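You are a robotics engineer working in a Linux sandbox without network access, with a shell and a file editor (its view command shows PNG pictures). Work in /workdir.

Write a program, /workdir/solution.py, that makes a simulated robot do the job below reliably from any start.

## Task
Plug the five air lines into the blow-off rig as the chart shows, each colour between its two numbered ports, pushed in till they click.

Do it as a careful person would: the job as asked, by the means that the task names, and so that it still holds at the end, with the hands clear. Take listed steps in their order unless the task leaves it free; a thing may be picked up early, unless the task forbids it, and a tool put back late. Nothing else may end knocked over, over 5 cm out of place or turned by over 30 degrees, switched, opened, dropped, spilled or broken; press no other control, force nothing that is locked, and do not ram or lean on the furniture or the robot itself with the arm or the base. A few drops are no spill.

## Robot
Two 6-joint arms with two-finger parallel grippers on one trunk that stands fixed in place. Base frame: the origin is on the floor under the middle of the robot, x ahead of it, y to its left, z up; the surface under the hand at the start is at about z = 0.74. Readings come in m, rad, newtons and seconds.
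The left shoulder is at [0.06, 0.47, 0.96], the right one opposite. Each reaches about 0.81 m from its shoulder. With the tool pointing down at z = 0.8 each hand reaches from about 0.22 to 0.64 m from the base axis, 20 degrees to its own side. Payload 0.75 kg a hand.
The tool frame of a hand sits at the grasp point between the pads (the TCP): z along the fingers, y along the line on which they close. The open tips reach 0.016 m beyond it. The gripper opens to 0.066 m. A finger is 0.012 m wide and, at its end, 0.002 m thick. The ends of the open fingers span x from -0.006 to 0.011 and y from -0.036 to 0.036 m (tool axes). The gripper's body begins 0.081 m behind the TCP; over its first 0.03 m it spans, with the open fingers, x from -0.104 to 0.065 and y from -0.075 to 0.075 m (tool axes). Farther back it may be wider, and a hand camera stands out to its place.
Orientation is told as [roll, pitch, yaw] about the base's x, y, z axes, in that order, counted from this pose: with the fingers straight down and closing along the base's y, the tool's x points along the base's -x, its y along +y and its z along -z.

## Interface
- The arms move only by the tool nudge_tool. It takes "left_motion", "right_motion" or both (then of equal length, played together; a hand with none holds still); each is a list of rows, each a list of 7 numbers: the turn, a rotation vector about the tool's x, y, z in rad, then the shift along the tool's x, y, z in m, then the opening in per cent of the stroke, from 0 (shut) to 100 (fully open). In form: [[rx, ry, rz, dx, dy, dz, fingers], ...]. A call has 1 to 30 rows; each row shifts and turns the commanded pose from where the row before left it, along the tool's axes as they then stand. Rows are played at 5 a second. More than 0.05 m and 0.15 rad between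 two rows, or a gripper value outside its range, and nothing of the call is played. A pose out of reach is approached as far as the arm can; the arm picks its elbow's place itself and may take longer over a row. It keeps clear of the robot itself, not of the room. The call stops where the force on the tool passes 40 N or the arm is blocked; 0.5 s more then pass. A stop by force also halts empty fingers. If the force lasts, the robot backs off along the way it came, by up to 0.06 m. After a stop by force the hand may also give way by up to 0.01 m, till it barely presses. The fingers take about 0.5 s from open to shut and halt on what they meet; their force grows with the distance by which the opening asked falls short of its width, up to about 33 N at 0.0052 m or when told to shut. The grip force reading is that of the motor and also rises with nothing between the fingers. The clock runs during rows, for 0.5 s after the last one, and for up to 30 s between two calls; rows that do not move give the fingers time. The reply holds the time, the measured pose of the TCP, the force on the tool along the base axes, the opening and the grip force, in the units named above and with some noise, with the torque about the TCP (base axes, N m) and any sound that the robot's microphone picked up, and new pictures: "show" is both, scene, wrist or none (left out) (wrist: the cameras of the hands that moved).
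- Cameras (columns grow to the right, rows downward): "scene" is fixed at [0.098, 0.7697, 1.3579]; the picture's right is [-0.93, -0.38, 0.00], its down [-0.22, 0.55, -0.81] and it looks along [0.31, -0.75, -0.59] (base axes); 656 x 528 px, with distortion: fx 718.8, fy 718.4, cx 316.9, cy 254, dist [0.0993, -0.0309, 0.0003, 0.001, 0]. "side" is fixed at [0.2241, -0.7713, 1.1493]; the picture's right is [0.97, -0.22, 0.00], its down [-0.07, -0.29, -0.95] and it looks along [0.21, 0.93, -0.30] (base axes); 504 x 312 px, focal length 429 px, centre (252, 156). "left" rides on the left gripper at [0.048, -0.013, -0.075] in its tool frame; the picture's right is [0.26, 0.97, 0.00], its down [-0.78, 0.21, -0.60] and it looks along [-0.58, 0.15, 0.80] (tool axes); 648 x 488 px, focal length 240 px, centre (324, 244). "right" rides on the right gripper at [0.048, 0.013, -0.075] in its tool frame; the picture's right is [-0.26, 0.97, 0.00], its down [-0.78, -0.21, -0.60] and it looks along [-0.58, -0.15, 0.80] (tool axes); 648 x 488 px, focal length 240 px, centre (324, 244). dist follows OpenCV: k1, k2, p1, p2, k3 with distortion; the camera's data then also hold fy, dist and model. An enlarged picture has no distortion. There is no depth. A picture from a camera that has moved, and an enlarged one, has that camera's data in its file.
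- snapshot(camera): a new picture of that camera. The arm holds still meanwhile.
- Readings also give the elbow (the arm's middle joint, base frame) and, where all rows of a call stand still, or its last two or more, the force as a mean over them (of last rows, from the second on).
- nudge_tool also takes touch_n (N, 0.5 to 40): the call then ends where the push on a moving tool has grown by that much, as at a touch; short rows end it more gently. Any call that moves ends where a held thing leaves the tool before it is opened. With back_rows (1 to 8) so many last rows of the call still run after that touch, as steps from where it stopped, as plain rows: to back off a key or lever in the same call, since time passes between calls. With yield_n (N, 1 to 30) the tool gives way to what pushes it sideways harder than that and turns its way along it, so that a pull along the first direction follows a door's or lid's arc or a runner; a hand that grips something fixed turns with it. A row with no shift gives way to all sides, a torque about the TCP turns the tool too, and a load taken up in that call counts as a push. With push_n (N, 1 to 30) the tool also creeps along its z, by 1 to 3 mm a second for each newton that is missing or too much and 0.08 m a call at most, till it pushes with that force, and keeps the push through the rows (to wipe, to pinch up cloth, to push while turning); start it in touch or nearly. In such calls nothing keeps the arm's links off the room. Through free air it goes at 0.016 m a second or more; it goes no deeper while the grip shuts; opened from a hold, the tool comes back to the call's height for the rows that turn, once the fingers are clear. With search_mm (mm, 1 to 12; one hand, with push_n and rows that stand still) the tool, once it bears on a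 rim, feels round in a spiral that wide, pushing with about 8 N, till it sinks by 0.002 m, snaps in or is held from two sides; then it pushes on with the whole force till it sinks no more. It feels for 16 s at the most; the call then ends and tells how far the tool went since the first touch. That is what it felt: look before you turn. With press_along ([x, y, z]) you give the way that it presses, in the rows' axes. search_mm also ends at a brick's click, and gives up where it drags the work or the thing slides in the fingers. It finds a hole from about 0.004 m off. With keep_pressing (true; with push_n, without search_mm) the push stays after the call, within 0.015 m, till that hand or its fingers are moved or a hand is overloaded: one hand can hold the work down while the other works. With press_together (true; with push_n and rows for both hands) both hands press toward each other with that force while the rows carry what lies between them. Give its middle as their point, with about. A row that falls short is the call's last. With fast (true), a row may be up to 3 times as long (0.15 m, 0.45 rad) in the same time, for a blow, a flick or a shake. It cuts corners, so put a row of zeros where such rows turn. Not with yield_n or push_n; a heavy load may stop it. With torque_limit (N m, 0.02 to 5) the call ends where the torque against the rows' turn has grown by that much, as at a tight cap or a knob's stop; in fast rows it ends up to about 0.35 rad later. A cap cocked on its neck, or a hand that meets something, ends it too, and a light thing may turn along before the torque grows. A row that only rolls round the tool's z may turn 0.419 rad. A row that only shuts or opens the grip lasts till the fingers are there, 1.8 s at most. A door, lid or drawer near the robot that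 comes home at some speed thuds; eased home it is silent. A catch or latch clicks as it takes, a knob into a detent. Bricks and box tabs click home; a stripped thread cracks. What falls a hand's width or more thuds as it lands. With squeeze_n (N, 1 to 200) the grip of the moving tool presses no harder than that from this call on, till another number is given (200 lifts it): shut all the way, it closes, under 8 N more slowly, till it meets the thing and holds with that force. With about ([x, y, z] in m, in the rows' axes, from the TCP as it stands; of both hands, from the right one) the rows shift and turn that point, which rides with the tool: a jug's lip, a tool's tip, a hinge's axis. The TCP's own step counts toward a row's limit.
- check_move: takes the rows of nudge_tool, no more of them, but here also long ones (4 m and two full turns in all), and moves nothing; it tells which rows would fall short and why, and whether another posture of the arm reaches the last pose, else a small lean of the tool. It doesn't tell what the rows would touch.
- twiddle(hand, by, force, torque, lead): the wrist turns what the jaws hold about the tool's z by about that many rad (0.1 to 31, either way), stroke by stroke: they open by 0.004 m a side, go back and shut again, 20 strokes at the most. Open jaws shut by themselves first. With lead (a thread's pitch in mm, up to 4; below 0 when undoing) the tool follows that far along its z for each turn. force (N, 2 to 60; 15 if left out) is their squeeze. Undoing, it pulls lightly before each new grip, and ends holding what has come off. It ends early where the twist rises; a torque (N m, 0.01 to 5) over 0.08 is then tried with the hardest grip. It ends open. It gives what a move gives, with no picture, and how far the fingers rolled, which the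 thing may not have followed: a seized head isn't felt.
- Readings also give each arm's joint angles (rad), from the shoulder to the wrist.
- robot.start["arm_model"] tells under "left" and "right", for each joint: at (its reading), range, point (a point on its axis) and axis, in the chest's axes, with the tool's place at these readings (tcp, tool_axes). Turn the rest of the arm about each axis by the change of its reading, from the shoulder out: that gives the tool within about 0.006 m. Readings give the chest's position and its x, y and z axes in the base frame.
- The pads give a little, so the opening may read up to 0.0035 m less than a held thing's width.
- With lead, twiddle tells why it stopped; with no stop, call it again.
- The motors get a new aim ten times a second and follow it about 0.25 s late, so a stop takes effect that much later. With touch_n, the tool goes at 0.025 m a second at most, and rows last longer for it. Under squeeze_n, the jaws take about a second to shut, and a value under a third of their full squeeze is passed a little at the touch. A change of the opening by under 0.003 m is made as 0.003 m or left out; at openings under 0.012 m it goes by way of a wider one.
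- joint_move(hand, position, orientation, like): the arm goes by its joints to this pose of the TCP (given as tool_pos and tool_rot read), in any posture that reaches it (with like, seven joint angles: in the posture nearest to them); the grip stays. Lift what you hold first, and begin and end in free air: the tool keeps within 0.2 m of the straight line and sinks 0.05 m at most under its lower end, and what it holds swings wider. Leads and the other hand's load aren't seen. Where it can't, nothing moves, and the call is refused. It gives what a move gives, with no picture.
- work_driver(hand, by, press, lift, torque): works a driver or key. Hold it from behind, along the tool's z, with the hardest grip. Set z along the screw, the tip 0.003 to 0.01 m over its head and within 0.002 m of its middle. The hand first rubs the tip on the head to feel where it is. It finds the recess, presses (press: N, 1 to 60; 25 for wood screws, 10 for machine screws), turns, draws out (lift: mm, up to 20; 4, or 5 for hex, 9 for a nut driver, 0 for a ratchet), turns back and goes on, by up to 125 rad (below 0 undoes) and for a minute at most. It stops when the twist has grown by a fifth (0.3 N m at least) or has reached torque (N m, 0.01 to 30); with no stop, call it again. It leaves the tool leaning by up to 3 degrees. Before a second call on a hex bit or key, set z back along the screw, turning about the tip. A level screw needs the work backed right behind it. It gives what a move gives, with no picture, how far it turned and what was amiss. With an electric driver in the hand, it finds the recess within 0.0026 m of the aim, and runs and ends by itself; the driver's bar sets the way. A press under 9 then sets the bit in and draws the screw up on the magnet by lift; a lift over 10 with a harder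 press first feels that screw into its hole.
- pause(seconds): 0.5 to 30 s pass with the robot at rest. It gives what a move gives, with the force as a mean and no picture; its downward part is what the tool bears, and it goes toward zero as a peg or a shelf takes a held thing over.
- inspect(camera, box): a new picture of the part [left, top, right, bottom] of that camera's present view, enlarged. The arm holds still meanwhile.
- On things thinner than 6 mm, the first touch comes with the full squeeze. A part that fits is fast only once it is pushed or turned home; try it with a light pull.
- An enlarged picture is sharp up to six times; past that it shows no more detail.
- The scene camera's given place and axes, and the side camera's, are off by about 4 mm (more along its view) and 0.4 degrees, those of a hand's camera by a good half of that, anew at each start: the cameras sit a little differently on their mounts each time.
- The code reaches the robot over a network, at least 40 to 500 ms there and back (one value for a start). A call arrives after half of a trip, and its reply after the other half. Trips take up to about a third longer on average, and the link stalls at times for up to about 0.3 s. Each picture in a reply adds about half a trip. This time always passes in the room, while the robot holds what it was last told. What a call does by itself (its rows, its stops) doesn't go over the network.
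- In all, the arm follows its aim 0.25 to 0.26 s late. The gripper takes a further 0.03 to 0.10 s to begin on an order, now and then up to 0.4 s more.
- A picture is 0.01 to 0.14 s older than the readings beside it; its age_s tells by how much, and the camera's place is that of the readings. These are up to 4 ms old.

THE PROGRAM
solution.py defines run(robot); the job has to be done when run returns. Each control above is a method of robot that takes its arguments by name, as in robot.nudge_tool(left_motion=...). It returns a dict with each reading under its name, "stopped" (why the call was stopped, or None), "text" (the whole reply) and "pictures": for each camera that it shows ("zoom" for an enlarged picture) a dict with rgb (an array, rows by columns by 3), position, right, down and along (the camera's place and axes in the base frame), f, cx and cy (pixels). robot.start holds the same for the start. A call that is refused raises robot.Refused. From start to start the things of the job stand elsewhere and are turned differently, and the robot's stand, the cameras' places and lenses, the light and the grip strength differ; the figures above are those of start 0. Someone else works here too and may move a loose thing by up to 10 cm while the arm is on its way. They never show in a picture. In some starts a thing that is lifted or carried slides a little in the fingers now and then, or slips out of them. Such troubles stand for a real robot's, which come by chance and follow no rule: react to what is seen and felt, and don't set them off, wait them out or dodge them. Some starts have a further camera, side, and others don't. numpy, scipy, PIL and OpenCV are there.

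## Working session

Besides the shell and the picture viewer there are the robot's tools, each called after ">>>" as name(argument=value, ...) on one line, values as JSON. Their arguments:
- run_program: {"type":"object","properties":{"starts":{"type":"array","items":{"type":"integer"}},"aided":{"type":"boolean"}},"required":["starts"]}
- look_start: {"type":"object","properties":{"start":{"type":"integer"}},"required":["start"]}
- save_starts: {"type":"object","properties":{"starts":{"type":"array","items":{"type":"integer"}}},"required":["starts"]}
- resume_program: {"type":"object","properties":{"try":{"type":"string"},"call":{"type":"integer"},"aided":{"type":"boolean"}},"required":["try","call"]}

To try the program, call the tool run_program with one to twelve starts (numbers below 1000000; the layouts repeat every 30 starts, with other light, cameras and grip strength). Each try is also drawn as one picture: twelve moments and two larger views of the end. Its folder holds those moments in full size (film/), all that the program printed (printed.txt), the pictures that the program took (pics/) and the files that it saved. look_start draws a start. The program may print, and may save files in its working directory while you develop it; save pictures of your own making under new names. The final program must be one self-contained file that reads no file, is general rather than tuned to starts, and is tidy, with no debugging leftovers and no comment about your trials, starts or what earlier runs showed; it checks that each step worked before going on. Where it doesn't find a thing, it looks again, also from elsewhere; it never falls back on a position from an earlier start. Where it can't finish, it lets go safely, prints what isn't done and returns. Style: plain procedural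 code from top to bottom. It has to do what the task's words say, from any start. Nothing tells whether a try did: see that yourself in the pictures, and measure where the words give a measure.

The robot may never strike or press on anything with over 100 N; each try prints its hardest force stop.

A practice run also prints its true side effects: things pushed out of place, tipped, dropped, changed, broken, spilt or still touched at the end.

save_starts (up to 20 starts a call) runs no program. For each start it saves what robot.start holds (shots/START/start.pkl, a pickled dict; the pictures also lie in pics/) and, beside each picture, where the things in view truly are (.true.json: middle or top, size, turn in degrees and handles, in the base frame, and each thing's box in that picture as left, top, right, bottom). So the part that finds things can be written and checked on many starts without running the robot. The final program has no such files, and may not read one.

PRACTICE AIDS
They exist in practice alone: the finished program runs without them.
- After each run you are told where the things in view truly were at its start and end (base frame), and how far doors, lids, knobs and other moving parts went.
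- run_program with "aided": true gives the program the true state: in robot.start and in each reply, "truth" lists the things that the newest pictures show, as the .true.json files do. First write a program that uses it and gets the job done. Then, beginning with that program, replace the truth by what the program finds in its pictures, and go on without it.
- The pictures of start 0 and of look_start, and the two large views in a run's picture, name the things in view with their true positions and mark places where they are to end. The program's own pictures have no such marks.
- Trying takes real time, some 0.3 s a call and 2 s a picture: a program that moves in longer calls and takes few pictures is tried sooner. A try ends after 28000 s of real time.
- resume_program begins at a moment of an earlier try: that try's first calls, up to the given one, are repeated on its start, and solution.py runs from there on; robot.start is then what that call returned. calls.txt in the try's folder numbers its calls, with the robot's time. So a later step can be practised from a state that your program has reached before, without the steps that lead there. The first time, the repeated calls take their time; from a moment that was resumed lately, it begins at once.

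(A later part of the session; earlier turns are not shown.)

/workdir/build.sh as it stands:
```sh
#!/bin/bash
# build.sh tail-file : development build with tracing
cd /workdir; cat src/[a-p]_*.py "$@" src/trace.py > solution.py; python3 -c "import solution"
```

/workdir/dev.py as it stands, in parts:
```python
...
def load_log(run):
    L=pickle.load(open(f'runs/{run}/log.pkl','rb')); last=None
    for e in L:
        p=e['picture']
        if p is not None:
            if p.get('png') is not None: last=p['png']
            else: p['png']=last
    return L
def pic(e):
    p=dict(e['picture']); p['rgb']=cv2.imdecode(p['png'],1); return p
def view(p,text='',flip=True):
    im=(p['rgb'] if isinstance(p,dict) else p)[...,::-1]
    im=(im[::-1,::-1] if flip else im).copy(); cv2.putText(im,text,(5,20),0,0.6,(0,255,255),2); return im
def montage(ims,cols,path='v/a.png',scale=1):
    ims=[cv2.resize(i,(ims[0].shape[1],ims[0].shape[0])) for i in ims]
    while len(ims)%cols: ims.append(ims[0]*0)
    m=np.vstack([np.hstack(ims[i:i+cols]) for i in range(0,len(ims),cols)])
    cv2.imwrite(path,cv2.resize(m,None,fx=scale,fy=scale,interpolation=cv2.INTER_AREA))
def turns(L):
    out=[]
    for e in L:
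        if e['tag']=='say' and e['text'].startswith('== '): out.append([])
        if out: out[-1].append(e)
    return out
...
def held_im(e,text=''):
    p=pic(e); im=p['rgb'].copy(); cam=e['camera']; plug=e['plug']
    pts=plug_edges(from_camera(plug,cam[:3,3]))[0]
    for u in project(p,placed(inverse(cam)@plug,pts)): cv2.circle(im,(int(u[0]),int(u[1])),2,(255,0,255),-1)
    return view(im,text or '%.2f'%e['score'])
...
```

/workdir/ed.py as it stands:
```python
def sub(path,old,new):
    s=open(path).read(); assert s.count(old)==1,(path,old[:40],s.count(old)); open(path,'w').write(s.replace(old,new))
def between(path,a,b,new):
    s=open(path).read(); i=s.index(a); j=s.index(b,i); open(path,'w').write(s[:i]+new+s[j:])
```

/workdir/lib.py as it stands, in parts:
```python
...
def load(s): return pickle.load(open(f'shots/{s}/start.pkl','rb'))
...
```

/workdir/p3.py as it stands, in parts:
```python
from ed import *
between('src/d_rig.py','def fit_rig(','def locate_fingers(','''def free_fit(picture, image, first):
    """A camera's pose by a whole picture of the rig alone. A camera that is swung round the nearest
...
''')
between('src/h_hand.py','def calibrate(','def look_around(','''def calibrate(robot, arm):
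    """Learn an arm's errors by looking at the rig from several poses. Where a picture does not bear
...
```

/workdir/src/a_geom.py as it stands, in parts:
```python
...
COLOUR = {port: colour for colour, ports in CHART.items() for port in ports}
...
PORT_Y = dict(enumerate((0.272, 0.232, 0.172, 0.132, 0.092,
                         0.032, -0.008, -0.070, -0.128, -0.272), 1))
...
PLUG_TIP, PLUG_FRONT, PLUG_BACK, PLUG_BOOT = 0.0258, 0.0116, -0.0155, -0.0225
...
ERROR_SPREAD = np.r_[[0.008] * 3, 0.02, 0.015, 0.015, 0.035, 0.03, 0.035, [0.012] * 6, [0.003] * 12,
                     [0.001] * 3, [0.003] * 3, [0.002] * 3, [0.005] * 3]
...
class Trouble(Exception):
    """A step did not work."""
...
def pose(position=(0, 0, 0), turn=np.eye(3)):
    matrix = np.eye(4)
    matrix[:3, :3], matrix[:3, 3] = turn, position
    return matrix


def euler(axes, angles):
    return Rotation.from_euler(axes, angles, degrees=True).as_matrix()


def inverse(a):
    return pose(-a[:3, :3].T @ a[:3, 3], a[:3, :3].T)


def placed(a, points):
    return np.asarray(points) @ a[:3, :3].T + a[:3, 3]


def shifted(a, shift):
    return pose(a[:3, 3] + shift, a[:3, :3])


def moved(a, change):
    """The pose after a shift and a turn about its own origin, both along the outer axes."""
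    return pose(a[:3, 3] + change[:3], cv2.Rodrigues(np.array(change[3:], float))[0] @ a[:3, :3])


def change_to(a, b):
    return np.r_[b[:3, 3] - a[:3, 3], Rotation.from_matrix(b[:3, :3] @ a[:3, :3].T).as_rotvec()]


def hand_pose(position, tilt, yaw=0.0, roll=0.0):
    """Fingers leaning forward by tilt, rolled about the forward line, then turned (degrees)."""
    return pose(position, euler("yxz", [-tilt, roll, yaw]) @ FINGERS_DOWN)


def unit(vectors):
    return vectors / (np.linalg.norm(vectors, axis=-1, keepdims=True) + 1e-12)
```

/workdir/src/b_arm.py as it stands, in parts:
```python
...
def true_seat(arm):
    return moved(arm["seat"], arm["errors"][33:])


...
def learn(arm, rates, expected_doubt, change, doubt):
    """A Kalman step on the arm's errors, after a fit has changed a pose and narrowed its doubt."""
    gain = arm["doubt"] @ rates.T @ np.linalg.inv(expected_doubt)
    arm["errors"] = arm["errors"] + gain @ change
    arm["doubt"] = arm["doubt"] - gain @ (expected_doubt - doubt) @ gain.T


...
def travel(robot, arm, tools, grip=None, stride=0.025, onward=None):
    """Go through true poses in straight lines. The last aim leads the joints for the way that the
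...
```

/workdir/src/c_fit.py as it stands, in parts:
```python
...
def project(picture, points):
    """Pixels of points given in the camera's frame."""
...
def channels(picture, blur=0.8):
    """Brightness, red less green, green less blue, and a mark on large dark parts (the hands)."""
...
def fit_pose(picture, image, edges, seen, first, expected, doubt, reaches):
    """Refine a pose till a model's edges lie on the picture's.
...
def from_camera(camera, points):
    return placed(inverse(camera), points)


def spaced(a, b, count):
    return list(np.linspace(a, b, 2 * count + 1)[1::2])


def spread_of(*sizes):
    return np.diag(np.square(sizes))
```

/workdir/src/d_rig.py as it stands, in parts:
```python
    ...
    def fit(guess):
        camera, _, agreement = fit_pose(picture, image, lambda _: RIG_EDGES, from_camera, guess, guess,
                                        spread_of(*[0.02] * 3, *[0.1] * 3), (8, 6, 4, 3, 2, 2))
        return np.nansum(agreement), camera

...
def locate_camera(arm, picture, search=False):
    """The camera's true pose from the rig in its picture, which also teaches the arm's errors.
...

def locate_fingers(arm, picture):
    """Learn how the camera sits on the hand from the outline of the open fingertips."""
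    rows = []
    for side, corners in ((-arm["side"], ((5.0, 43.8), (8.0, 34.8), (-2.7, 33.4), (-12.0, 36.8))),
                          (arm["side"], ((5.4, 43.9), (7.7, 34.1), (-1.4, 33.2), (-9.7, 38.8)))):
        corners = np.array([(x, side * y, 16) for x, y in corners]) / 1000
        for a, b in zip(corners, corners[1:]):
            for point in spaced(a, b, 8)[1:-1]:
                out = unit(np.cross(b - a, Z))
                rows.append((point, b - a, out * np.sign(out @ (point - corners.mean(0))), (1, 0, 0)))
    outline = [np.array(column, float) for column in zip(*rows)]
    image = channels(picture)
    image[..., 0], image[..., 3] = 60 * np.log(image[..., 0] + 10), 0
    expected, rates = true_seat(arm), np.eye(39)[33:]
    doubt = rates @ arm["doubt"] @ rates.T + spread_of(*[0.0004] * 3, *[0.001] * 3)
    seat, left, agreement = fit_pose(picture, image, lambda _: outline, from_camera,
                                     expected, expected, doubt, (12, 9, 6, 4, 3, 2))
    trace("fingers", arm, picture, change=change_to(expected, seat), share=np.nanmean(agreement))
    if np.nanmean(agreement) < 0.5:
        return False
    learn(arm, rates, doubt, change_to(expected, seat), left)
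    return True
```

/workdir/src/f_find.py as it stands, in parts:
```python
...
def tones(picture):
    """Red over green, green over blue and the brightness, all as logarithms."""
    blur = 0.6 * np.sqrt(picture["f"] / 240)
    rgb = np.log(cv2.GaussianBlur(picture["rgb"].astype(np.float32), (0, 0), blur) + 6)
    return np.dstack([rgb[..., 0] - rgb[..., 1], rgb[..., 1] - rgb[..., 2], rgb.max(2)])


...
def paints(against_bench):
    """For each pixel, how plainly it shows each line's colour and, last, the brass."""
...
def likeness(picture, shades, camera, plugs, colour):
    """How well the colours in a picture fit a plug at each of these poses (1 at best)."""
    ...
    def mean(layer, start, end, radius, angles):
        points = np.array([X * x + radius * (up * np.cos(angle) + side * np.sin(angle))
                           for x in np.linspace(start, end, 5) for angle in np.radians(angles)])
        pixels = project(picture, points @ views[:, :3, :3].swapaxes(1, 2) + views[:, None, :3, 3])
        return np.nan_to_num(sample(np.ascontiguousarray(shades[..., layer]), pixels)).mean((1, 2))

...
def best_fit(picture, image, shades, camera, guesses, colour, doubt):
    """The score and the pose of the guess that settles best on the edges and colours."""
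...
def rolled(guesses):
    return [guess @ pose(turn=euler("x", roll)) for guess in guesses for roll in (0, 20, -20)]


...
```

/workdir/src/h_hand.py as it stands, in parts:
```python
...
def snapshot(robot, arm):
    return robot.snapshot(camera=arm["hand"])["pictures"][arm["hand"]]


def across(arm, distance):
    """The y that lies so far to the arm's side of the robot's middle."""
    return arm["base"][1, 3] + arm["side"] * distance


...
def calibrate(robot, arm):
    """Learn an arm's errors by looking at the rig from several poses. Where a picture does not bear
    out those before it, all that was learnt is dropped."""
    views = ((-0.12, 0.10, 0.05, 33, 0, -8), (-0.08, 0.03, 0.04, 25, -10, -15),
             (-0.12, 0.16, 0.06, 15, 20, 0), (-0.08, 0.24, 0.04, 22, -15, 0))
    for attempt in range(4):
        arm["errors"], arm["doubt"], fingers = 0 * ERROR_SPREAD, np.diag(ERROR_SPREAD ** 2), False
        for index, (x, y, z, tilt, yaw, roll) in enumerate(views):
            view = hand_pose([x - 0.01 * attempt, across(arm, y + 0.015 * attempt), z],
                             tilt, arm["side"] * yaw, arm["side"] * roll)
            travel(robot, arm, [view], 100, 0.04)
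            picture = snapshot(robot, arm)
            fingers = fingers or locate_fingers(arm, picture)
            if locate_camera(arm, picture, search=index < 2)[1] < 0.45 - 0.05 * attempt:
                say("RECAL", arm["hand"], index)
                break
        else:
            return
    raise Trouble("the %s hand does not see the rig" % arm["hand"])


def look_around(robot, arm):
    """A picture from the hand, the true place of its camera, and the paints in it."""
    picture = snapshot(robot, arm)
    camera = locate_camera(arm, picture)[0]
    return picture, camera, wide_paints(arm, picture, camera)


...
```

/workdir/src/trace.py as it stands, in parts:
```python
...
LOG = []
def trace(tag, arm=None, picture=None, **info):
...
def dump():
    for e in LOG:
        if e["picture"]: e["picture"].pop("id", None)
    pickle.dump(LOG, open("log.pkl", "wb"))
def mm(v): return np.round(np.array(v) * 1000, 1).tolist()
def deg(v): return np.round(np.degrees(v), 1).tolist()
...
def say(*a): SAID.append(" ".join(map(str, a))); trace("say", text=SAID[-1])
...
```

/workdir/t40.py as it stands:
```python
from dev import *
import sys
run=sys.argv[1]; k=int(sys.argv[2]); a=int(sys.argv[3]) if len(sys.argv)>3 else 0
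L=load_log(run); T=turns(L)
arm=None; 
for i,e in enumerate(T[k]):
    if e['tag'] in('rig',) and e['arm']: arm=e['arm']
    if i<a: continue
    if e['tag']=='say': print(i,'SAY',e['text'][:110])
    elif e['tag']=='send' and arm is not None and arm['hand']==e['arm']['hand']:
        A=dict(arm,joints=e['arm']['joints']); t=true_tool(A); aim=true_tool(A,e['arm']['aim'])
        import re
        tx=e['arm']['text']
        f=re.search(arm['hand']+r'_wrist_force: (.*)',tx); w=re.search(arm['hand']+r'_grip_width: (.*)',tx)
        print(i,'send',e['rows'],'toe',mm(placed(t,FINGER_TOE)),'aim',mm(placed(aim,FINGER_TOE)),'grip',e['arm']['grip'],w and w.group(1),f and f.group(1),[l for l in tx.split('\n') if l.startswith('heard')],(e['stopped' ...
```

```bash
cd /workdir && sed -n 45,66p runs/028_start9/calls.txt | cut -c1-150; python3 t40.py 028_start9 0 44 | head -14; ls runs/028_start9/film | head -20
```

```text
45 90.8 s nudge_tool
46 91.7 s nudge_tool
47 91.8 s inspect
48 93.3 s nudge_tool
49 94.5 s nudge_tool
50 95.7 s nudge_tool
51 96.8 s nudge_tool
52 98.0 s nudge_tool
53 99.2 s nudge_tool
54 100.5 s nudge_tool
55 102.1 s nudge_tool
56 103.9 s nudge_tool
57 104.0 s inspect
58 105.0 s nudge_tool
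59 106.0 s nudge_tool
60 107.0 s nudge_tool
61 108.5 s nudge_tool
62 109.5 s nudge_tool
63 110.5 s nudge_tool
64 111.6 s nudge_tool
65 112.8 s nudge_tool
66 114.0 s nudge_tool
44 send 3 toe [-15.5, 29.7, 0.8] aim [-5.1, 38.6, 4.4] grip 0.0 0.015 [-19.3, 13.1, 2.9] [] 
45 SAY    feed [5.6, -0.2, -0.5] [-0.4, -0.3] [-19.86, 12.56, 2.48] [-0.11, 0.02, -0.06] [-18.8, -10.1, 15.3, 3.2, -2
46 send 3 toe [-12.9, 30.1, 1.4] aim [0.9, 42.4, 7.3] grip 0.0 0.015 [-4.1, -5.0, 1.2] [] 
47 SAY    feed [8.2, 0.2, 0.2] [-0.3, -0.1] [-8.08, -0.33, 0.71] [0.35, 0.43, -0.22] [-24.1, -14.1, 14.4, -10.2, -19.
48 send 3 toe [-12.8, 30.2, 1.5] aim [-11.8, 29.2, 7.3] grip 0.0 0.015 [-11.5, 11.9, -0.3] [] 
49 send 3 toe [-12.6, 28.6, 3.4] aim [-12.0, 29.3, 7.1] grip 38.0 0.025 [-10.8, 10.1, 1.0] [] 
50 send 5 toe [-22.4, 43.9, 51.0] aim [-21.8, 43.9, 66.1] grip 38.0 0.025 [13.6, -13.8, -6.4] [] 
51 send 6 toe [-48.3, 31.1, 6.2] aim [-49.6, 31.9, -1.2] grip 43.0 0.0281 [-13.3, 11.5, 3.6] [] 
52 SAY    back [-6.9, 0.1, 8.4] [-0.2, 0.6] [-13.3, 11.5, 3.6] [-0.13, -0.32, 0.09] [0.1, 12.0, 0.4, 5.1, -4.3, -1.8]
54 send 2 toe [-46.2, 30.6, 3.0] aim [-46.6, 32.0, -4.0] grip 43.0 0.0281 [-13.5, 11.1, 3.3] [] 
55 send 2 toe [-43.4, 31.0, 0.2] aim [-43.3, 32.4, -6.4] grip 43.0 0.0281 [-13.0, 12.0, 4.2] [] 
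56 send 2 toe [-40.6, 30.9, -2.5] aim [-40.2, 32.3, -8.6] grip 43.0 0.0281 [-12.9, 11.0, 3.2] [] 
57 SAY    near [0.7, -0.1, -0.1] [-0.3, 0.6] [-12.9, 11.0, 3.2] [-0.13, -0.35, 0.08] [-2.6, 12.0, -4.7, 2.8, 0.5, -1.
58 send 3 toe [-40.4, 30.9, -2.4] aim [-40.2, 32.3, -8.6] grip 14.0 0.01 [-12.4, 11.2, 3.3] [] 
00_0s.png
01_47s.png
02_75s.png
03_112s.png
04_158s.png
05_222s.png
06_280s.png
07_387s.png
08_531s.png
09_689s.png
10_765s.png
11_867s.pngException ignored on flushing sys.stdout:
BrokenPipeError: [Errno 32] Broken pipe
```

```bash
cd /workdir && cat > t48.py <<'E'
from dev import *
import sys
def behind_views(run,k):
    T=turns(load_log(run))[k]; ims=[]; bench=None
    port=int(T[0]['text'].split()[3])
    for i,e in enumerate(T):
        if e['tag']=='say' and e['text'].strip().startswith('back'):
            r=T[i+1]; p=pic(r); arm=r['arm']; cam=r['camera']
            image, shades = channels(p), paints(tones(p) - arm["bench"])
            trials = np.array([pose([0, PORT_Y[port], 0], euler("yz", [-droop,yaw])) @ pose(X * (depth - PLUG_TIP)) for depth in np.arange(0.002, 0.0151, 0.001) for droop in (-4,0, 4, 8,12) for yaw in(-8,-4,0,4,8)])
            sc = likeness(p, shades, cam, trials, COLOUR[port])
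            score, plug = best_fit(p, image, shades, cam, rolled(trials[np.argsort(-sc)[:9:3]]), COLOUR[port], spread_of(0.003, 0.001, 0.001, 0.15, 0.05, 0.05))
            t='%d: %.2f tip %s ax %s'%(k,score,mm(placed(plug,X*PLUG_TIP)-[0,PORT_Y[port],0]),deg(plug[1:3,0]))
            print(t); ims.append(held_im(dict(r,plug=plug),t))
    return ims
if __name__=='__main__':
    ims=[]
    for k in sys.argv[2:]: ims+=behind_views(sys.argv[1],int(k))
    montage(ims,3)
E
python3 t48.py 028_start9 0 3
```

```text
0: 0.44 tip [8.5, -0.2, 1.1] ax [-2.8, 7.6]
0: 0.37 tip [10.0, 0.4, 1.6] ax [-0.9, 7.7]
0: 0.47 tip [8.4, 0.1, 0.8] ax [-1.2, 4.1]
0: 0.37 tip [12.9, 0.0, 0.6] ax [-0.7, 2.9]
3: 0.38 tip [10.0, -0.1, 0.4] ax [-1.8, 4.1]
3: 0.40 tip [9.3, -0.5, 1.7] ax [-1.6, 2.5]
```

View /workdir/v/a.png

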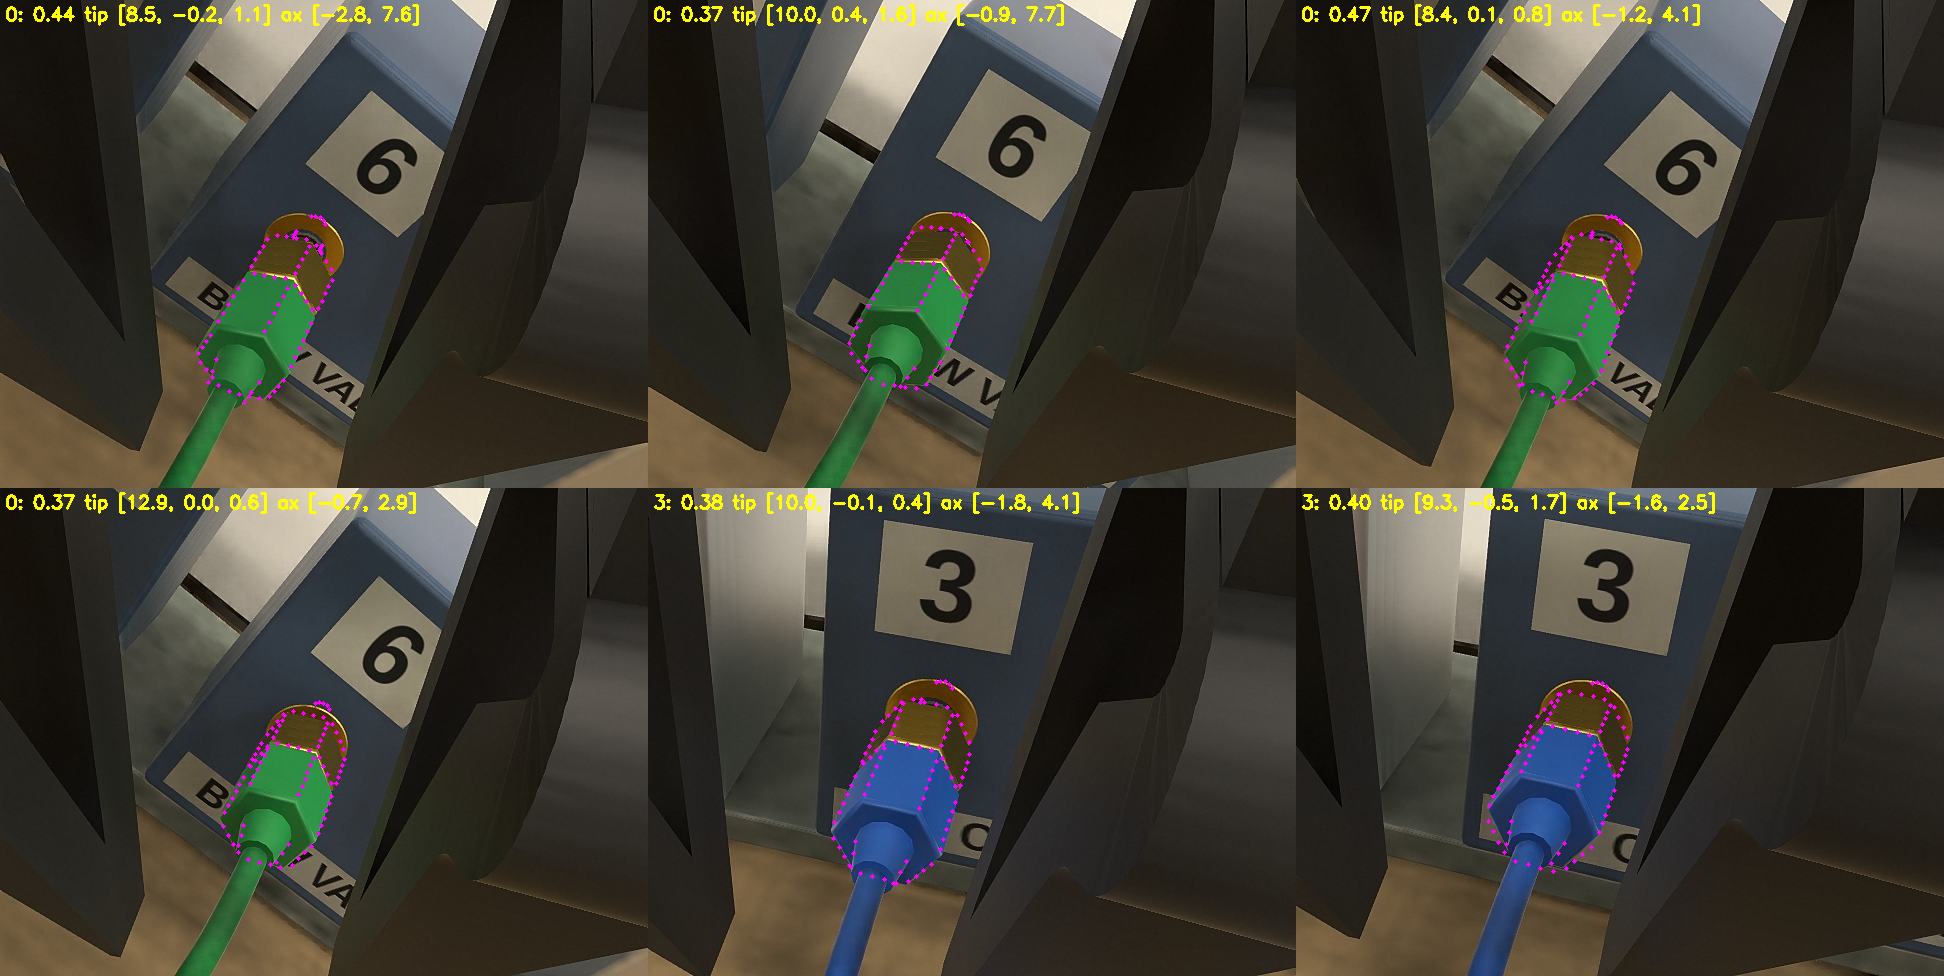

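```bash
cd /workdir && cat > t49.py <<'E'
import sys,re
for r in sys.argv[1:]:
    t=open(f'runs/{r}/say.txt').read(); print(r)
    for b in t.split('\n== ')[1:]:
        L=b.split('\n'); h=L[0].split()
        if h[0]=='check' or h[4]!='plug': continue
        out=f'{h[0]}:{h[2]}{h[3][0]}'; 
        for l in L[1:]:
            w=l.split()
            if not w: continue
            if w[0] in('in','feed','near') or w[0].startswith('push'):
                v=eval(re.search(r'\[.*?\]',l).group(0))
                out+={'near':' |','in':' i','feed':' f'}.get(w[0],' ')+('%.1f'%v[0] if w[0]!='near' else '')+('*' if 'snap' in l else '')+('(%.0f,%.0f)'%(v[1],v[2]) if max(abs(v[1]),abs(v[2]))>1.5 and w[0]!='near' else '')
        print('  ',out)
E
python3 t49.py 028_start9 028_start4 028_start12
```

```text
028_start9
   0:6l i0.3 i3.9 f4.6 f5.6 f8.2 | 4.3(-2,-1) 4.3(-2,-2) 4.1(-1,-2) 4.3(-1,-2) 4.3(-1,-2) 4.8(-2,0) 4.9(-2,1) 4.6(-2,1) | 4.6(-2,-1) 5.2(-2,-1) 5.3(-2,-2) 5.4(-1,-2) 5.3(-1,-2) 5.3(-1,-2) 5.2 5.1 4.7(-2,-1) | 4.8(-2,-1) 5.4(-2,-0) 5.8(-2,-1) 5.8 5.7 6.9(-2,1) 7.8(-1,2) | 7.9 9.0 10.8*
   1:2l i1.1 i3.9 f4.4 f5.8 f7.8 | 4.9 4.9 5.0 5.5 7.6 11.0*(1,3)
   2:1l i0.7 i3.4 f4.2 f5.2 f5.6 f7.0 f8.7 | 5.0(-1,-2) 5.3(-1,-2) 6.8 7.3 7.7 10.1(-0,2) 11.6*(0,2)
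   3:3l i1.3 i3.1 f3.9 f5.0 f6.4 f8.3 | 5.6 5.8 6.2 6.7 6.9 7.2 7.2 | 7.7 8.0 8.4 8.9 10.1 11.4*
   4:5r i0.5 i3.3 f4.1 f5.1 f5.6 f7.4 f8.9 | 7.7(-0,-2) 9.0 9.6(0,2) 10.5 11.0 15.1*(-2,0)
   5:4r i1.6 i3.1 f4.2 f4.6 f4.8 f8.9 | 7.7(1,2) 8.8(-0,-4) 9.6(-1,-2) 10.9(0,3) 13.6*(0,7)
   6:9r i1.1 i3.5 f4.9 f5.2 f5.7 f9.0 | 8.7 9.1 9.4 10.2 11.0 15.0*(-2,2)
   7:8r i0.1 i3.8 f4.8 f5.9 f6.5 f9.3 | 8.0 8.5 9.6 10.3 14.6*(-2,2)
   8:7r i0.9 i3.4 f4.0 f5.8 f6.4 f8.1 | 7.0 7.6 9.1 9.8 10.6 14.8*(-2,1)
   9:10r i1.9 i2.9 f4.6 f5.2 f8.0 | 7.4 7.7 8.7 9.8 10.5 14.5*(-1,2)
028_start4
   0:5l i1.0 i3.6 f4.8 f6.0 f8.8 | 8.1 8.2 8.9 9.9 10.7 14.8*
   1:6l i1.6 i3.7 f4.0 f4.3 f5.2 f6.2 f8.2 | 7.6(-1,2) 8.4(1,-2) 9.4 10.1 10.8 14.6*(2,1)
   2:2l i1.8 i3.4 f4.2 f5.0 f6.1 f8.4 | 7.7 8.8 9.5 10.0 10.8 14.6*(1,2)
   3:1l i1.1 i3.7 f4.7 f5.3 f7.2 f8.7 | 8.1 8.2 8.3 10.0 10.5 15.0*(0,3)
   5:3l i0.9 i3.7 f4.5 f5.0 f6.2 f8.3 | 7.3 8.3 9.0 10.1 14.6*(1,2)
   7:4l i0.6 i3.6 f4.1 f4.9 f5.9 f8.5 | 7.8 8.7 9.7 10.8 14.6*(1,3)
   9:9r i0.8 i2.8 f4.4 f4.9 f5.3 f8.0 | 7.5 8.4 9.1 10.0 14.0*
   10:8r i1.0 i3.5 f4.6 f5.3 f6.3 f7.8 | 6.6 7.9 8.2 8.7 14.0*
   11:7r i0.4 i3.6 f5.1 f5.6 f6.2 f8.2 | 6.9 8.1 8.7 9.0 9.4 14.3*(-3,1)
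   12:10r i0.4 i3.8 f4.2 f6.0 f7.3 f7.9 | 7.0 7.2 8.5 9.2 9.6 9.8 13.4*(1,2)
028_start12
   0:4l i0.6 i2.6 f3.3 f4.2 f4.9 f7.3 f8.6 | 8.7 8.9 9.1 9.2 14.1*(1,2)
   1:5l i0.9 i2.7 f3.8 f4.2 f7.0 f7.1 f7.4 | 7.6 7.9 8.1 8.8 14.1*(2,2)
   2:8r i0.8 i3.0 f4.2 f5.2 f7.8 | 6.9 7.1 8.9 9.7 14.5*(-1,3)
   3:9r i1.2 i3.1 f4.4 f5.2 f5.7 f8.8 | 7.3 8.2 8.9 9.8 14.2*(-2,1)
   4:6l i0.9 i3.0 f4.6 f5.1 f7.5 | 7.5 8.5 8.8 9.9 10.4 14.6*(2,1)
   6:2l i0.7 i3.4 f4.5 f5.3 f7.1 f8.6 | 7.3 7.6 9.2 9.6 10.4 10.9 14.6*(1,2)
   7:1l i0.6 i3.3 f4.1 f5.3 f7.0 f8.5 | 8.2 8.4 8.5 9.6 10.6 14.4*(0,2)
   8:3l i1.4 i3.2 f3.9 f5.2 f5.6 f8.6 | 8.2 8.4 9.0 9.5 10.5 14.4*(2,2)
   9:7r i1.1 i3.3 f4.6 f5.5 f7.7 | 7.2 7.6 8.5 9.8 10.6 14.5*(-2,1)
   10:10r i1.4 i3.2 f3.9 f4.7 f5.2 f6.5 f8.2 | 7.2 8.5 9.0 9.8 13.6*(-0,2)
```

```bash
cd /workdir && cat > t50.py <<'E'
from dev import *
import glob,os
F=[]
for run in sorted(os.path.basename(r) for r in glob.glob('runs/02[48]*')):
    L=load_log(run)
    for hand in('left','right'):
        f=[e for e in L if e['tag']=='fingers' and e['arm']['hand']==hand]
        H=[e for e in L if e['tag']=='held' and e['arm']['hand']==hand and e['score']>0.3]
        last=[e for e in L if e['tag']=='rig' and e['arm']['hand']==hand][-1]
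        cl=[]; h=None
        for e in L:
            if e['tag']=='say' and e['text'].startswith('== ') and len(e['text'].split())>4: h=e['text'].split()[4]
            if e['tag']=='say' and 'snap' in e['text'] and h==hand: cl.append(float(e['text'].split()[1][1:-1]))
        print(run[4:],hand[0],[(mm(e['change'][:3]),deg(e['change'][3:]),round(float(e['share']),2)) for e in f],'end',mm(last['arm']['errors'][33:36]),'held y',mm(np.median([e['plug'][1,3] for e in H])) if H else '','click',np.median(cl) if cl else '')
        F.append((run,hand,f[0]))
pickle.dump(F,open('fingers.pkl','wb'))
E
python3 t50.py
```

```text
start15 l [([-0.3, 0.9, -1.6], [-0.1, -0.0, 0.2], 0.76)] end [-0.2, 1.8, -1.5] held y 0.5 click 14.5
start15 r [([-0.8, 0.9, 0.4], [-0.0, -0.0, -0.1], 0.68)] end [-0.7, 0.6, 0.4] held y -0.1 click 14.2
start18 l [([-1.8, -0.3, 1.6], [-0.0, -0.0, 0.1], 0.75)] end [-1.8, 0.5, 1.0] held y 0.6 click 14.95
start18 r [([-0.1, 3.1, -2.6], [-0.1, -0.0, -0.1], 0.77)] end [-0.5, 2.5, -2.3] held y -0.1 click 14.45
start21 l [([-1.2, 1.2, -0.6], [-0.1, -0.0, 0.1], 0.68)] end [-1.5, 1.5, -0.6] held y 0.6 click 14.5
start21 r [([2.0, 1.4, -0.4], [0.1, 0.1, -0.3], 0.63)] end [1.8, 1.6, -0.1] held y -0.1 click 14.5
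start24 l [([2.3, 2.4, -0.4], [-0.1, 0.1, -0.0], 0.74)] end [2.1, 2.5, -0.1] held y 0.3 click 14.2
start24 r [([-1.2, 0.6, 2.6], [-0.0, -0.0, -0.0], 0.74)] end [-1.6, 0.6, 2.6] held y 0.2 click 14.649999999999999
start5 l [([-1.4, 0.5, 1.4], [0.1, -0.0, -0.2], 0.72)] end [-2.0, 1.5, 1.5] held y 0.2 click 15.1
start5 r [([1.1, -0.5, -1.6], [0.1, 0.0, -0.1], 0.79)] end [1.1, -0.5, -1.4] held y  click 
start6 l [([2.3, 1.9, -0.4], [-0.1, 0.1, 0.0], 0.75)] end [2.4, 2.1, -0.0] held y 0.2 click 15.149999999999999
start6 r [([1.4, 0.3, -0.7], [0.1, 0.0, -0.1], 0.73)] end [2.0, 0.3, -0.0] held y -0.1 click 14.05
start1 l [([-2.5, 0.4, 0.6], [-0.0, -0.1, 0.0], 0.71)] end [-2.2, 0.4, 0.8] held y 0.5 click 14.3
start1 r [([1.3, -0.5, -0.4], [0.1, 0.0, -0.1], 0.72)] end [1.1, -0.5, -0.2] held y -0.2 click 13.75
start10 l [([0.3, -1.1, -5.1], [-0.0, -0.1, 0.0], 0.76)] end [-0.3, -0.4, -5.0] held y 0.7 click 14.5
start10 r [([-1.3, 1.3, -2.4], [0.1, -0.1, -0.2], 0.68)] end [-1.1, 1.1, -2.7] held y -0.3 click 15.7
start12 l [([-0.9, 0.6, -1.3], [0.0, -0.0, -0.1], 0.76)] end [-1.4, 1.0, -1.6] held y 0.6 click 14.4
start12 r [([1.2, 1.2, -1.9], [0.1, 0.0, -0.3], 0.73)] end [0.9, 1.1, -1.8] held y -0.2 click 14.35
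start19 l [([0.1, 0.3, -0.6], [-0.1, 0.0, 0.1], 0.62)] end [0.0, 0.6, -0.3] held y 0.4 click 14.8
start19 r [([0.5, 0.2, 4.0], [-0.0, 0.1, -0.1], 0.66)] end [0.6, 0.2, 4.1] held y 0.4 click 15.3
start25 l [([1.7, 0.8, -3.0], [-0.0, 0.0, -0.1], 0.66)] end [1.8, 1.2, -2.4] held y 0.3 click 14.65
start25 r [([-3.3, 0.8, -0.3], [-0.0, -0.1, 0.0], 0.53)] end [-4.3, -0.7, 0.1] held y 1.3 click 17.1
start4 l [([3.7, -0.5, -4.4], [-0.1, 0.0, 0.1], 0.77)] end [3.7, 0.0, -4.0] held y 0.6 click 14.6
start4 r [([1.4, 1.2, -0.1], [0.0, 0.0, -0.2], 0.47), ([2.0, 1.4, -1.0], [0.1, 0.1, -0.3], 0.54)] end [2.9, 2.3, -2.6] held y -0.6 click 14.0
start7 l [([-2.6, 2.1, 1.2], [-0.0, -0.1, -0.1], 0.74)] end [-3.0, 1.8, 1.3] held y 0.5 click 14.75
start7 r [([-2.3, -1.0, 0.7], [-0.1, -0.1, 0.3], 0.67)] end [-2.7, -1.1, 1.0] held y 0.5 click 15.05
start9 l [([-0.8, 0.6, -0.9], [-0.0, -0.0, 0.0], 0.53)] end [-0.3, -0.7, -2.4] held y 2.1 click 11.2
start9 r [([-1.5, -1.8, 1.2], [0.1, -0.0, 0.0], 0.66)] end [-2.1, -2.1, 1.2] held y 0.1 click 14.7
```

```bash
cd /workdir && cat > t51.py <<'E'
from dev import *
F=pickle.load(open('fingers.pkl','rb')); ims=[]
for run,hand,e in F:
    arm=e['arm']; picture=pic(e); rows=[]
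    for side, corners in ((-arm["side"], ((5.0, 43.8), (8.0, 34.8), (-2.7, 33.4), (-12.0, 36.8))),
                          (arm["side"], ((5.4, 43.9), (7.7, 34.1), (-1.4, 33.2), (-9.7, 38.8)))):
        corners = np.array([(x, side * y, 16) for x, y in corners]) / 1000
        for a, b in zip(corners, corners[1:]):
            for point in spaced(a, b, 8)[1:-1]:
                out = unit(np.cross(b - a, Z))
                rows.append((point, b - a, out * np.sign(out @ (point - corners.mean(0))), (1, 0, 0)))
    outline = [np.array(column, float) for column in zip(*rows)]
    image = channels(picture)
    image[..., 0], image[..., 3] = 60 * np.log(image[..., 0] + 10), 0
    expected, rates = true_seat(arm), np.eye(39)[33:]
    doubt = rates @ arm["doubt"] @ rates.T + spread_of(*[0.0004] * 3, *[0.001] * 3)
    fits=[]
    for sh in np.mgrid[-0.003:0.0031:0.003,-0.003:0.0031:0.003,-0.003:0.0031:0.003].reshape(3,-1).T:
        seat,left,ag=fit_pose(picture,image,lambda _:outline,from_camera,shifted(expected,sh),expected,doubt,(9,6,4,3,2))
        fits.append((np.nanmean(ag),seat))
    best=max(fits,key=lambda f:f[0]); d=change_to(moved(expected,e['change']),best[1])
    print(run[4:],hand[0],'%.2f->%.2f'%(e['share'],best[0]),mm(d[:3]),sum(f[0]>best[0]-0.03 for f in fits))
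    if e['share']<0.6 or len(ims)==0:
        im=cv2.resize(picture['rgb'],None,fx=4,fy=4,interpolation=cv2.INTER_CUBIC)
        for s,c in((moved(expected,e['change']),(255,0,255)),(best[1],(0,255,0))):
            for u in project(picture,from_camera(s,outline[0])): cv2.circle(im,(int(u[0]*4+1.5),int(u[1]*4+1.5)),2,c,-1)
        ims.append(view(im[560:1000,840:1760],run+hand))
montage(ims,2)
E
python3 t51.py
```

```text
start15 l 0.76->0.76 [-0.0, 0.0, 0.0] 27
start15 r 0.68->0.71 [-0.2, -0.3, 0.7] 20
start18 l 0.75->0.75 [0.0, -0.0, 0.0] 27
start18 r 0.77->0.78 [-0.0, 0.0, -0.0] 19
start21 l 0.68->0.70 [0.0, 0.0, 0.1] 22
start21 r 0.63->0.63 [0.0, -0.0, -0.0] 17
start24 l 0.74->0.74 [-0.0, 0.0, 0.0] 13
start24 r 0.74->0.74 [-0.0, -0.0, 0.0] 27
start5 l 0.72->0.77 [-0.4, 0.6, 1.4] 1
start5 r 0.79->0.79 [0.0, 0.0, -0.0] 27
start6 l 0.75->0.76 [-0.3, 0.4, 0.8] 16
start6 r 0.73->0.73 [0.0, -0.0, 0.0] 23
start1 l 0.71->0.71 [-0.0, -0.0, 0.0] 24
start1 r 0.72->0.73 [0.0, 0.0, 0.0] 25
start10 l 0.76->0.77 [0.0, -0.0, -0.0] 18
start10 r 0.68->0.68 [0.0, 0.0, -0.0] 19
start12 l 0.76->0.76 [-0.0, -0.0, -0.0] 27
start12 r 0.73->0.74 [-0.0, -0.0, -0.0] 22
start19 l 0.62->0.65 [-0.2, 0.4, 0.8] 25
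start19 r 0.66->0.66 [0.0, 0.0, -0.0] 6
start25 l 0.66->0.66 [-0.0, 0.0, -0.0] 27
start25 r 0.53->0.72 [-1.3, -1.3, 2.7] 6
start4 l 0.77->0.77 [0.0, -0.0, -0.0] 10
start4 r 0.47->0.70 [1.7, 2.0, -4.0] 4
start7 l 0.74->0.75 [-0.0, -0.0, 0.0] 17
start7 r 0.67->0.74 [-0.5, -0.8, 1.8] 4
start9 l 0.53->0.78 [2.6, -2.6, -5.6] 3
start9 r 0.66->0.68 [-0.3, -0.1, 0.0] 18
```

View /workdir/v/a.png

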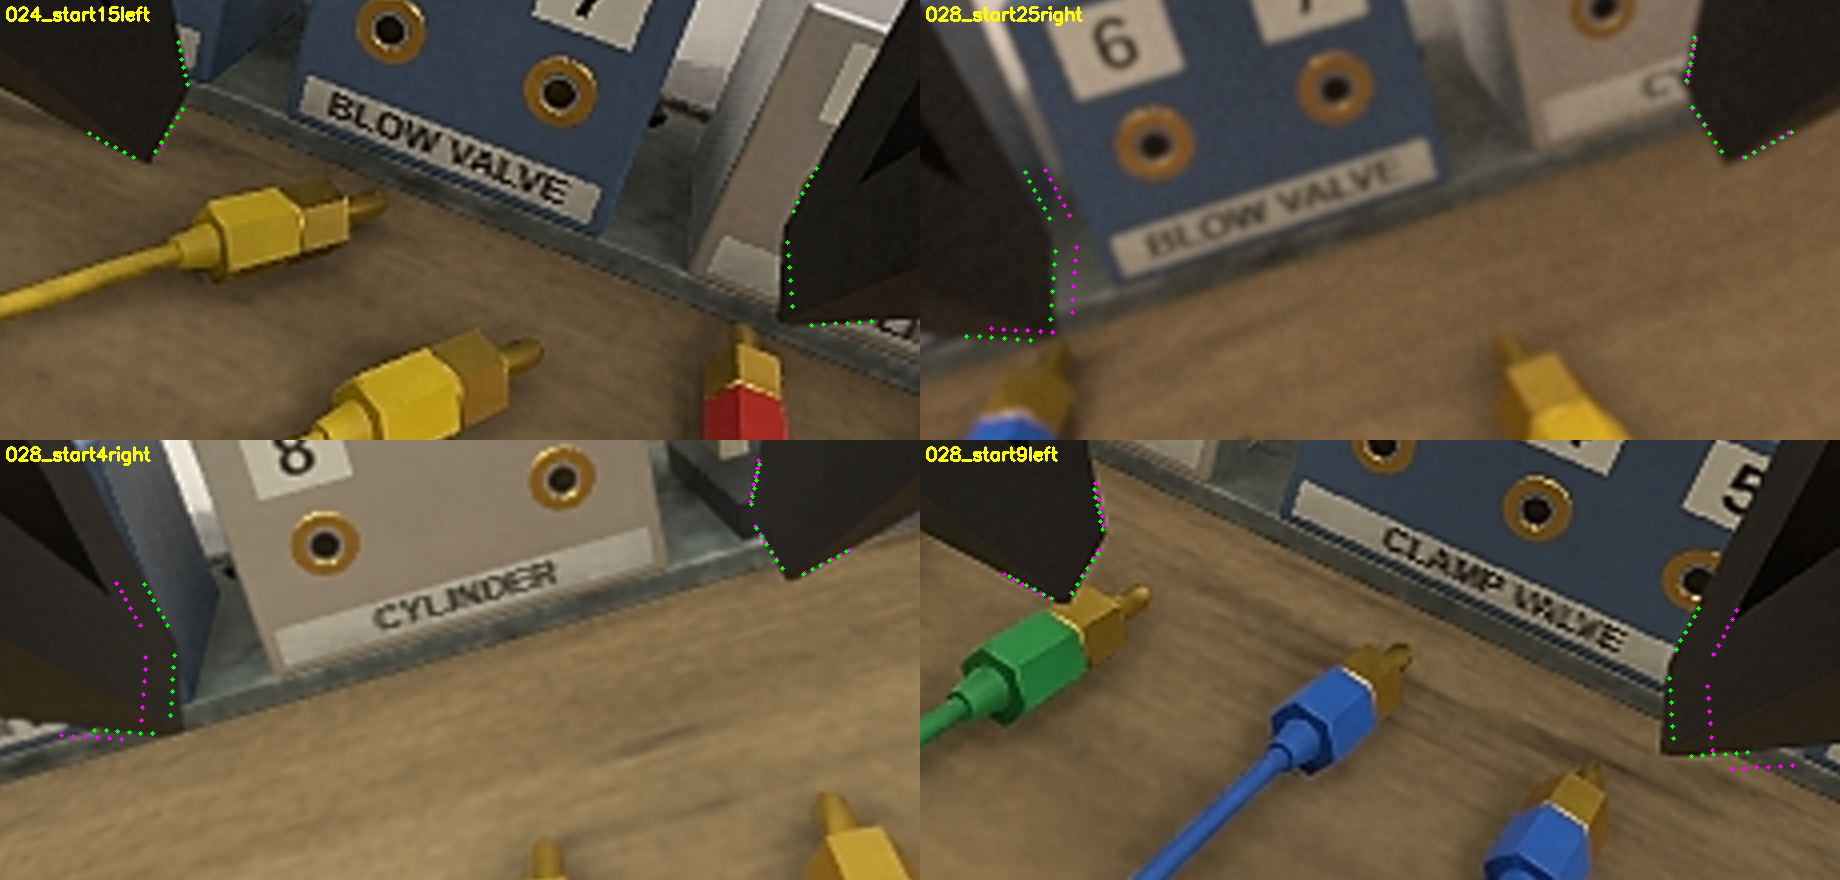

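```bash
cd /workdir && cat > p4.py <<'E'
from ed import *
s=open('src/d_rig.py').read(); i=s.index('def locate_fingers(')
open('src/d_rig.py','w').write(s[:i]+'''def finger_edges(side):
    """Points on the outline of the open fingertips, in the tool's frame, as rig_edges gives them."""
    rows = []
    for sense, corners in ((-side, ((5.0, 43.8), (8.0, 34.8), (-2.7, 33.4), (-12.0, 36.8))),
                           (side, ((5.4, 43.9), (7.7, 34.1), (-1.4, 33.2), (-9.7, 38.8)))):
        corners = np.array([(x, sense * y, 16) for x, y in corners]) / 1000
        for a, b in zip(corners, corners[1:]):
            for point in spaced(a, b, 8)[1:-1]:
                out = unit(np.cross(b - a, Z))
                rows.append((point, b - a, out * np.sign(out @ (point - corners.mean(0))), (1, 0, 0)))
    return [np.array(column, float) for column in zip(*rows)]


def locate_fingers(arm, pictures):
    """Learn how the camera sits on the hand from the open fingertips. They stand out plainly in the
    mean of several pictures. Tells whether they were found."""
    picture = dict(pictures[0], rgb=np.mean([picture["rgb"] for picture in pictures], 0))
    image, outline = channels(picture), finger_edges(arm["side"])
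    image[..., 0], image[..., 3] = 60 * np.log(image[..., 0] + 10), 0
    expected, rates = true_seat(arm), np.eye(len(ERROR_SPREAD))[33:]
    doubt = rates @ arm["doubt"] @ rates.T + spread_of(*[0.0004] * 3, *[0.001] * 3)
    fits = [fit_pose(picture, image, lambda _: outline, from_camera, shifted(expected, shift),
                     expected, doubt, (9, 6, 4, 3, 2))
            for shift in itertools.product((-0.003, 0, 0.003), (-0.003, 0, 0.003), (-0.005, 0, 0.005))]
    seat, left, agreement = max(fits, key=lambda fit: np.nanmean(fit[2]))
    trace("fingers", arm, pictures[0], change=change_to(expected, seat), share=np.nanmean(agreement), good=sum(np.nanmean(f[2]) > np.nanmean(agreement) - 0.03 for f in fits))
    if np.nanmean(agreement) < 0.55:
        return False
    learn(arm, rates, doubt, change_to(expected, seat), left)
    return True
''')
between('src/h_hand.py','    for attempt in range(4):\n        arm["errors"]','def look_around(','''    for attempt in range(4):
        arm["errors"], arm["doubt"], pictures = 0 * ERROR_SPREAD, np.diag(ERROR_SPREAD ** 2), []
        for x, y, z, tilt, yaw, roll in views:
            view = hand_pose([x - 0.01 * attempt, across(arm, y + 0.015 * attempt), z],
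                             tilt, arm["side"] * yaw, arm["side"] * roll)
            travel(robot, arm, [view], 100, 0.04)
            pictures.append(snapshot(robot, arm))
            if locate_camera(arm, pictures[-1], search=len(pictures) < 3)[1] < 0.45 - 0.05 * attempt:
                break
        else:
            if locate_fingers(arm, pictures):
                return
        say("RECAL", arm["hand"], len(pictures))
    raise Trouble("the %s hand does not see the rig" % arm["hand"])


''')
E
python3 p4.py; ./build.sh; cat > t52.py <<'E'
from dev import *
import glob,os
for run in sorted(os.path.basename(r) for r in glob.glob('runs/02[48]*')):
    L=load_log(run)
    for hand in('left','right'):
        es=[e for e in L if e['tag'] in('rig','fingers') and e['arm']['hand']==hand]
        f=es[0]; arm=copy.deepcopy(f['arm']); arm['reply']={'text':''}; ps=[]; sh=[]
        for e in [e for e in es if e['tag']=='rig'][:4]:
            arm['joints']=e['arm']['joints']; ps.append(pic(e)); sh.append(round(locate_camera(arm,ps[-1],len(ps)<3)[1],2))
        S.LOG.clear(); locate_fingers(arm,ps); g=S.LOG[-1]
        H=[e for e in L if e['tag']=='held' and e['arm']['hand']==hand and e['score']>0.3]
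        ys=[(true_seat(arm)@inverse(e['camera'])@e['plug'])[1,3] for e in H]
        print(run[4:],hand[0],np.array(sh),'%.2f'%g['share'],g['good'],mm(arm['errors'][33:36]),'vs old',mm(arm['errors'][33:36]-f['change'][:3]),'held y',mm(np.median(ys)) if ys else '')
E
python3 t52.py
```

```text
start15 l [0.91 0.82 0.9  0.88] 0.77 27 [-0.3, 1.2, -1.5] vs old [-0.0, 0.3, 0.1] held y 0.4
start15 r [0.58 0.56 0.   0.  ] 0.81 26 [-0.6, 0.7, 1.4] vs old [0.2, -0.2, 1.0] held y -0.4
start18 l [0.94 0.88 0.88 0.88] 0.74 27 [-1.4, -0.6, 1.7] vs old [0.3, -0.2, 0.1] held y 0.2
start18 r [0.95 0.91 0.85 0.79] 0.81 27 [0.1, 2.5, -2.4] vs old [0.1, -0.5, 0.2] held y -0.2
start21 l [0.95 0.92 0.87 0.85] 0.77 27 [-1.4, 1.2, -0.3] vs old [-0.2, -0.0, 0.3] held y 0.5
start21 r [0.94 0.85 0.84 0.81] 0.79 27 [1.8, 1.3, -0.6] vs old [-0.2, -0.0, -0.2] held y -0.2
start24 l [0.87 0.82 0.77 0.7 ] 0.73 27 [2.5, 2.4, -0.6] vs old [0.3, -0.0, -0.2] held y 0.3
start24 r [0.93 0.9  0.84 0.83] 0.73 27 [-1.2, 0.4, 2.6] vs old [-0.0, -0.1, -0.1] held y -0.0
start5 l [0.95 0.84 0.89 0.86] 0.73 27 [-1.6, 0.8, 1.2] vs old [-0.2, 0.3, -0.1] held y -0.0
start5 r [0.95 0.89 0.87 0.87] 0.77 27 [1.1, -0.5, -1.3] vs old [0.0, 0.0, 0.2] held y 
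start6 l [0.9  0.81 0.74 0.61] 0.76 10 [2.1, 2.4, 0.5] vs old [-0.2, 0.5, 0.9] held y 0.5
start6 r [0.85 0.74 0.67 0.74] 0.76 27 [1.6, 0.3, -0.4] vs old [0.2, -0.0, 0.3] held y -0.1
start1 l [0.9  0.85 0.8  0.8 ] 0.77 18 [-2.2, 0.7, 0.9] vs old [0.3, 0.3, 0.4] held y 0.7
start1 r [0.91 0.83 0.84 0.81] 0.79 27 [1.2, -0.3, -0.5] vs old [-0.1, 0.1, -0.2] held y -0.2
start10 l [0.95 0.93 0.88 0.78] 0.79 27 [0.2, -0.8, -4.9] vs old [-0.1, 0.3, 0.1] held y 0.6
start10 r [0.93 0.94 0.83 0.84] 0.76 27 [-1.3, 0.9, -2.2] vs old [0.0, -0.4, 0.2] held y -0.3
start12 l [0.94 0.86 0.76 0.86] 0.80 27 [-1.2, 0.8, -1.2] vs old [-0.3, 0.3, 0.1] held y 0.6
start12 r [0.91 0.79 0.72 0.76] 0.79 27 [1.0, 1.2, -1.6] vs old [-0.2, -0.0, 0.2] held y -0.4
start19 l [0.8  0.69 0.78 0.83] 0.79 27 [-0.1, 0.8, 0.3] vs old [-0.2, 0.4, 0.9] held y 0.7
start19 r [0.89 0.86 0.79 0.85] 0.70 26 [0.5, 0.3, 4.3] vs old [-0.0, 0.0, 0.3] held y 0.3
start25 l [0.9  0.88 0.79 0.83] 0.78 27 [1.2, 1.5, -1.8] vs old [-0.4, 0.6, 1.2] held y 0.6
start25 r [0.87 0.89 0.69 0.74] 0.72 27 [-4.5, -0.6, 2.7] vs old [-1.3, -1.4, 3.0] held y 0.2
start4 l [0.96 0.92 0.86 0.86] 0.77 27 [3.6, 0.0, -4.0] vs old [-0.1, 0.5, 0.4] held y 0.6
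start4 r [0.94 0.88 0.87 0.81] 0.79 27 [3.0, 3.2, -3.7] vs old [1.6, 2.0, -3.6] held y -0.2
start7 l [0.82 0.83 0.72 0.82] 0.70 27 [-2.6, 1.9, 0.9] vs old [0.1, -0.2, -0.2] held y 0.3
start7 r [0.82 0.88 0.87 0.85] 0.71 27 [-2.4, -1.2, 1.6] vs old [-0.2, -0.2, 0.8] held y 0.3
start9 l [0.96 0.93 0.81 0.69] 0.77 27 [1.9, -1.7, -6.2] vs old [2.7, -2.3, -5.2] held y 0.5
start9 r [0.94 0.87 0.78 0.84] 0.71 27 [-1.7, -1.9, 1.3] vs old [-0.1, -0.0, 0.2] held y 0.2
```

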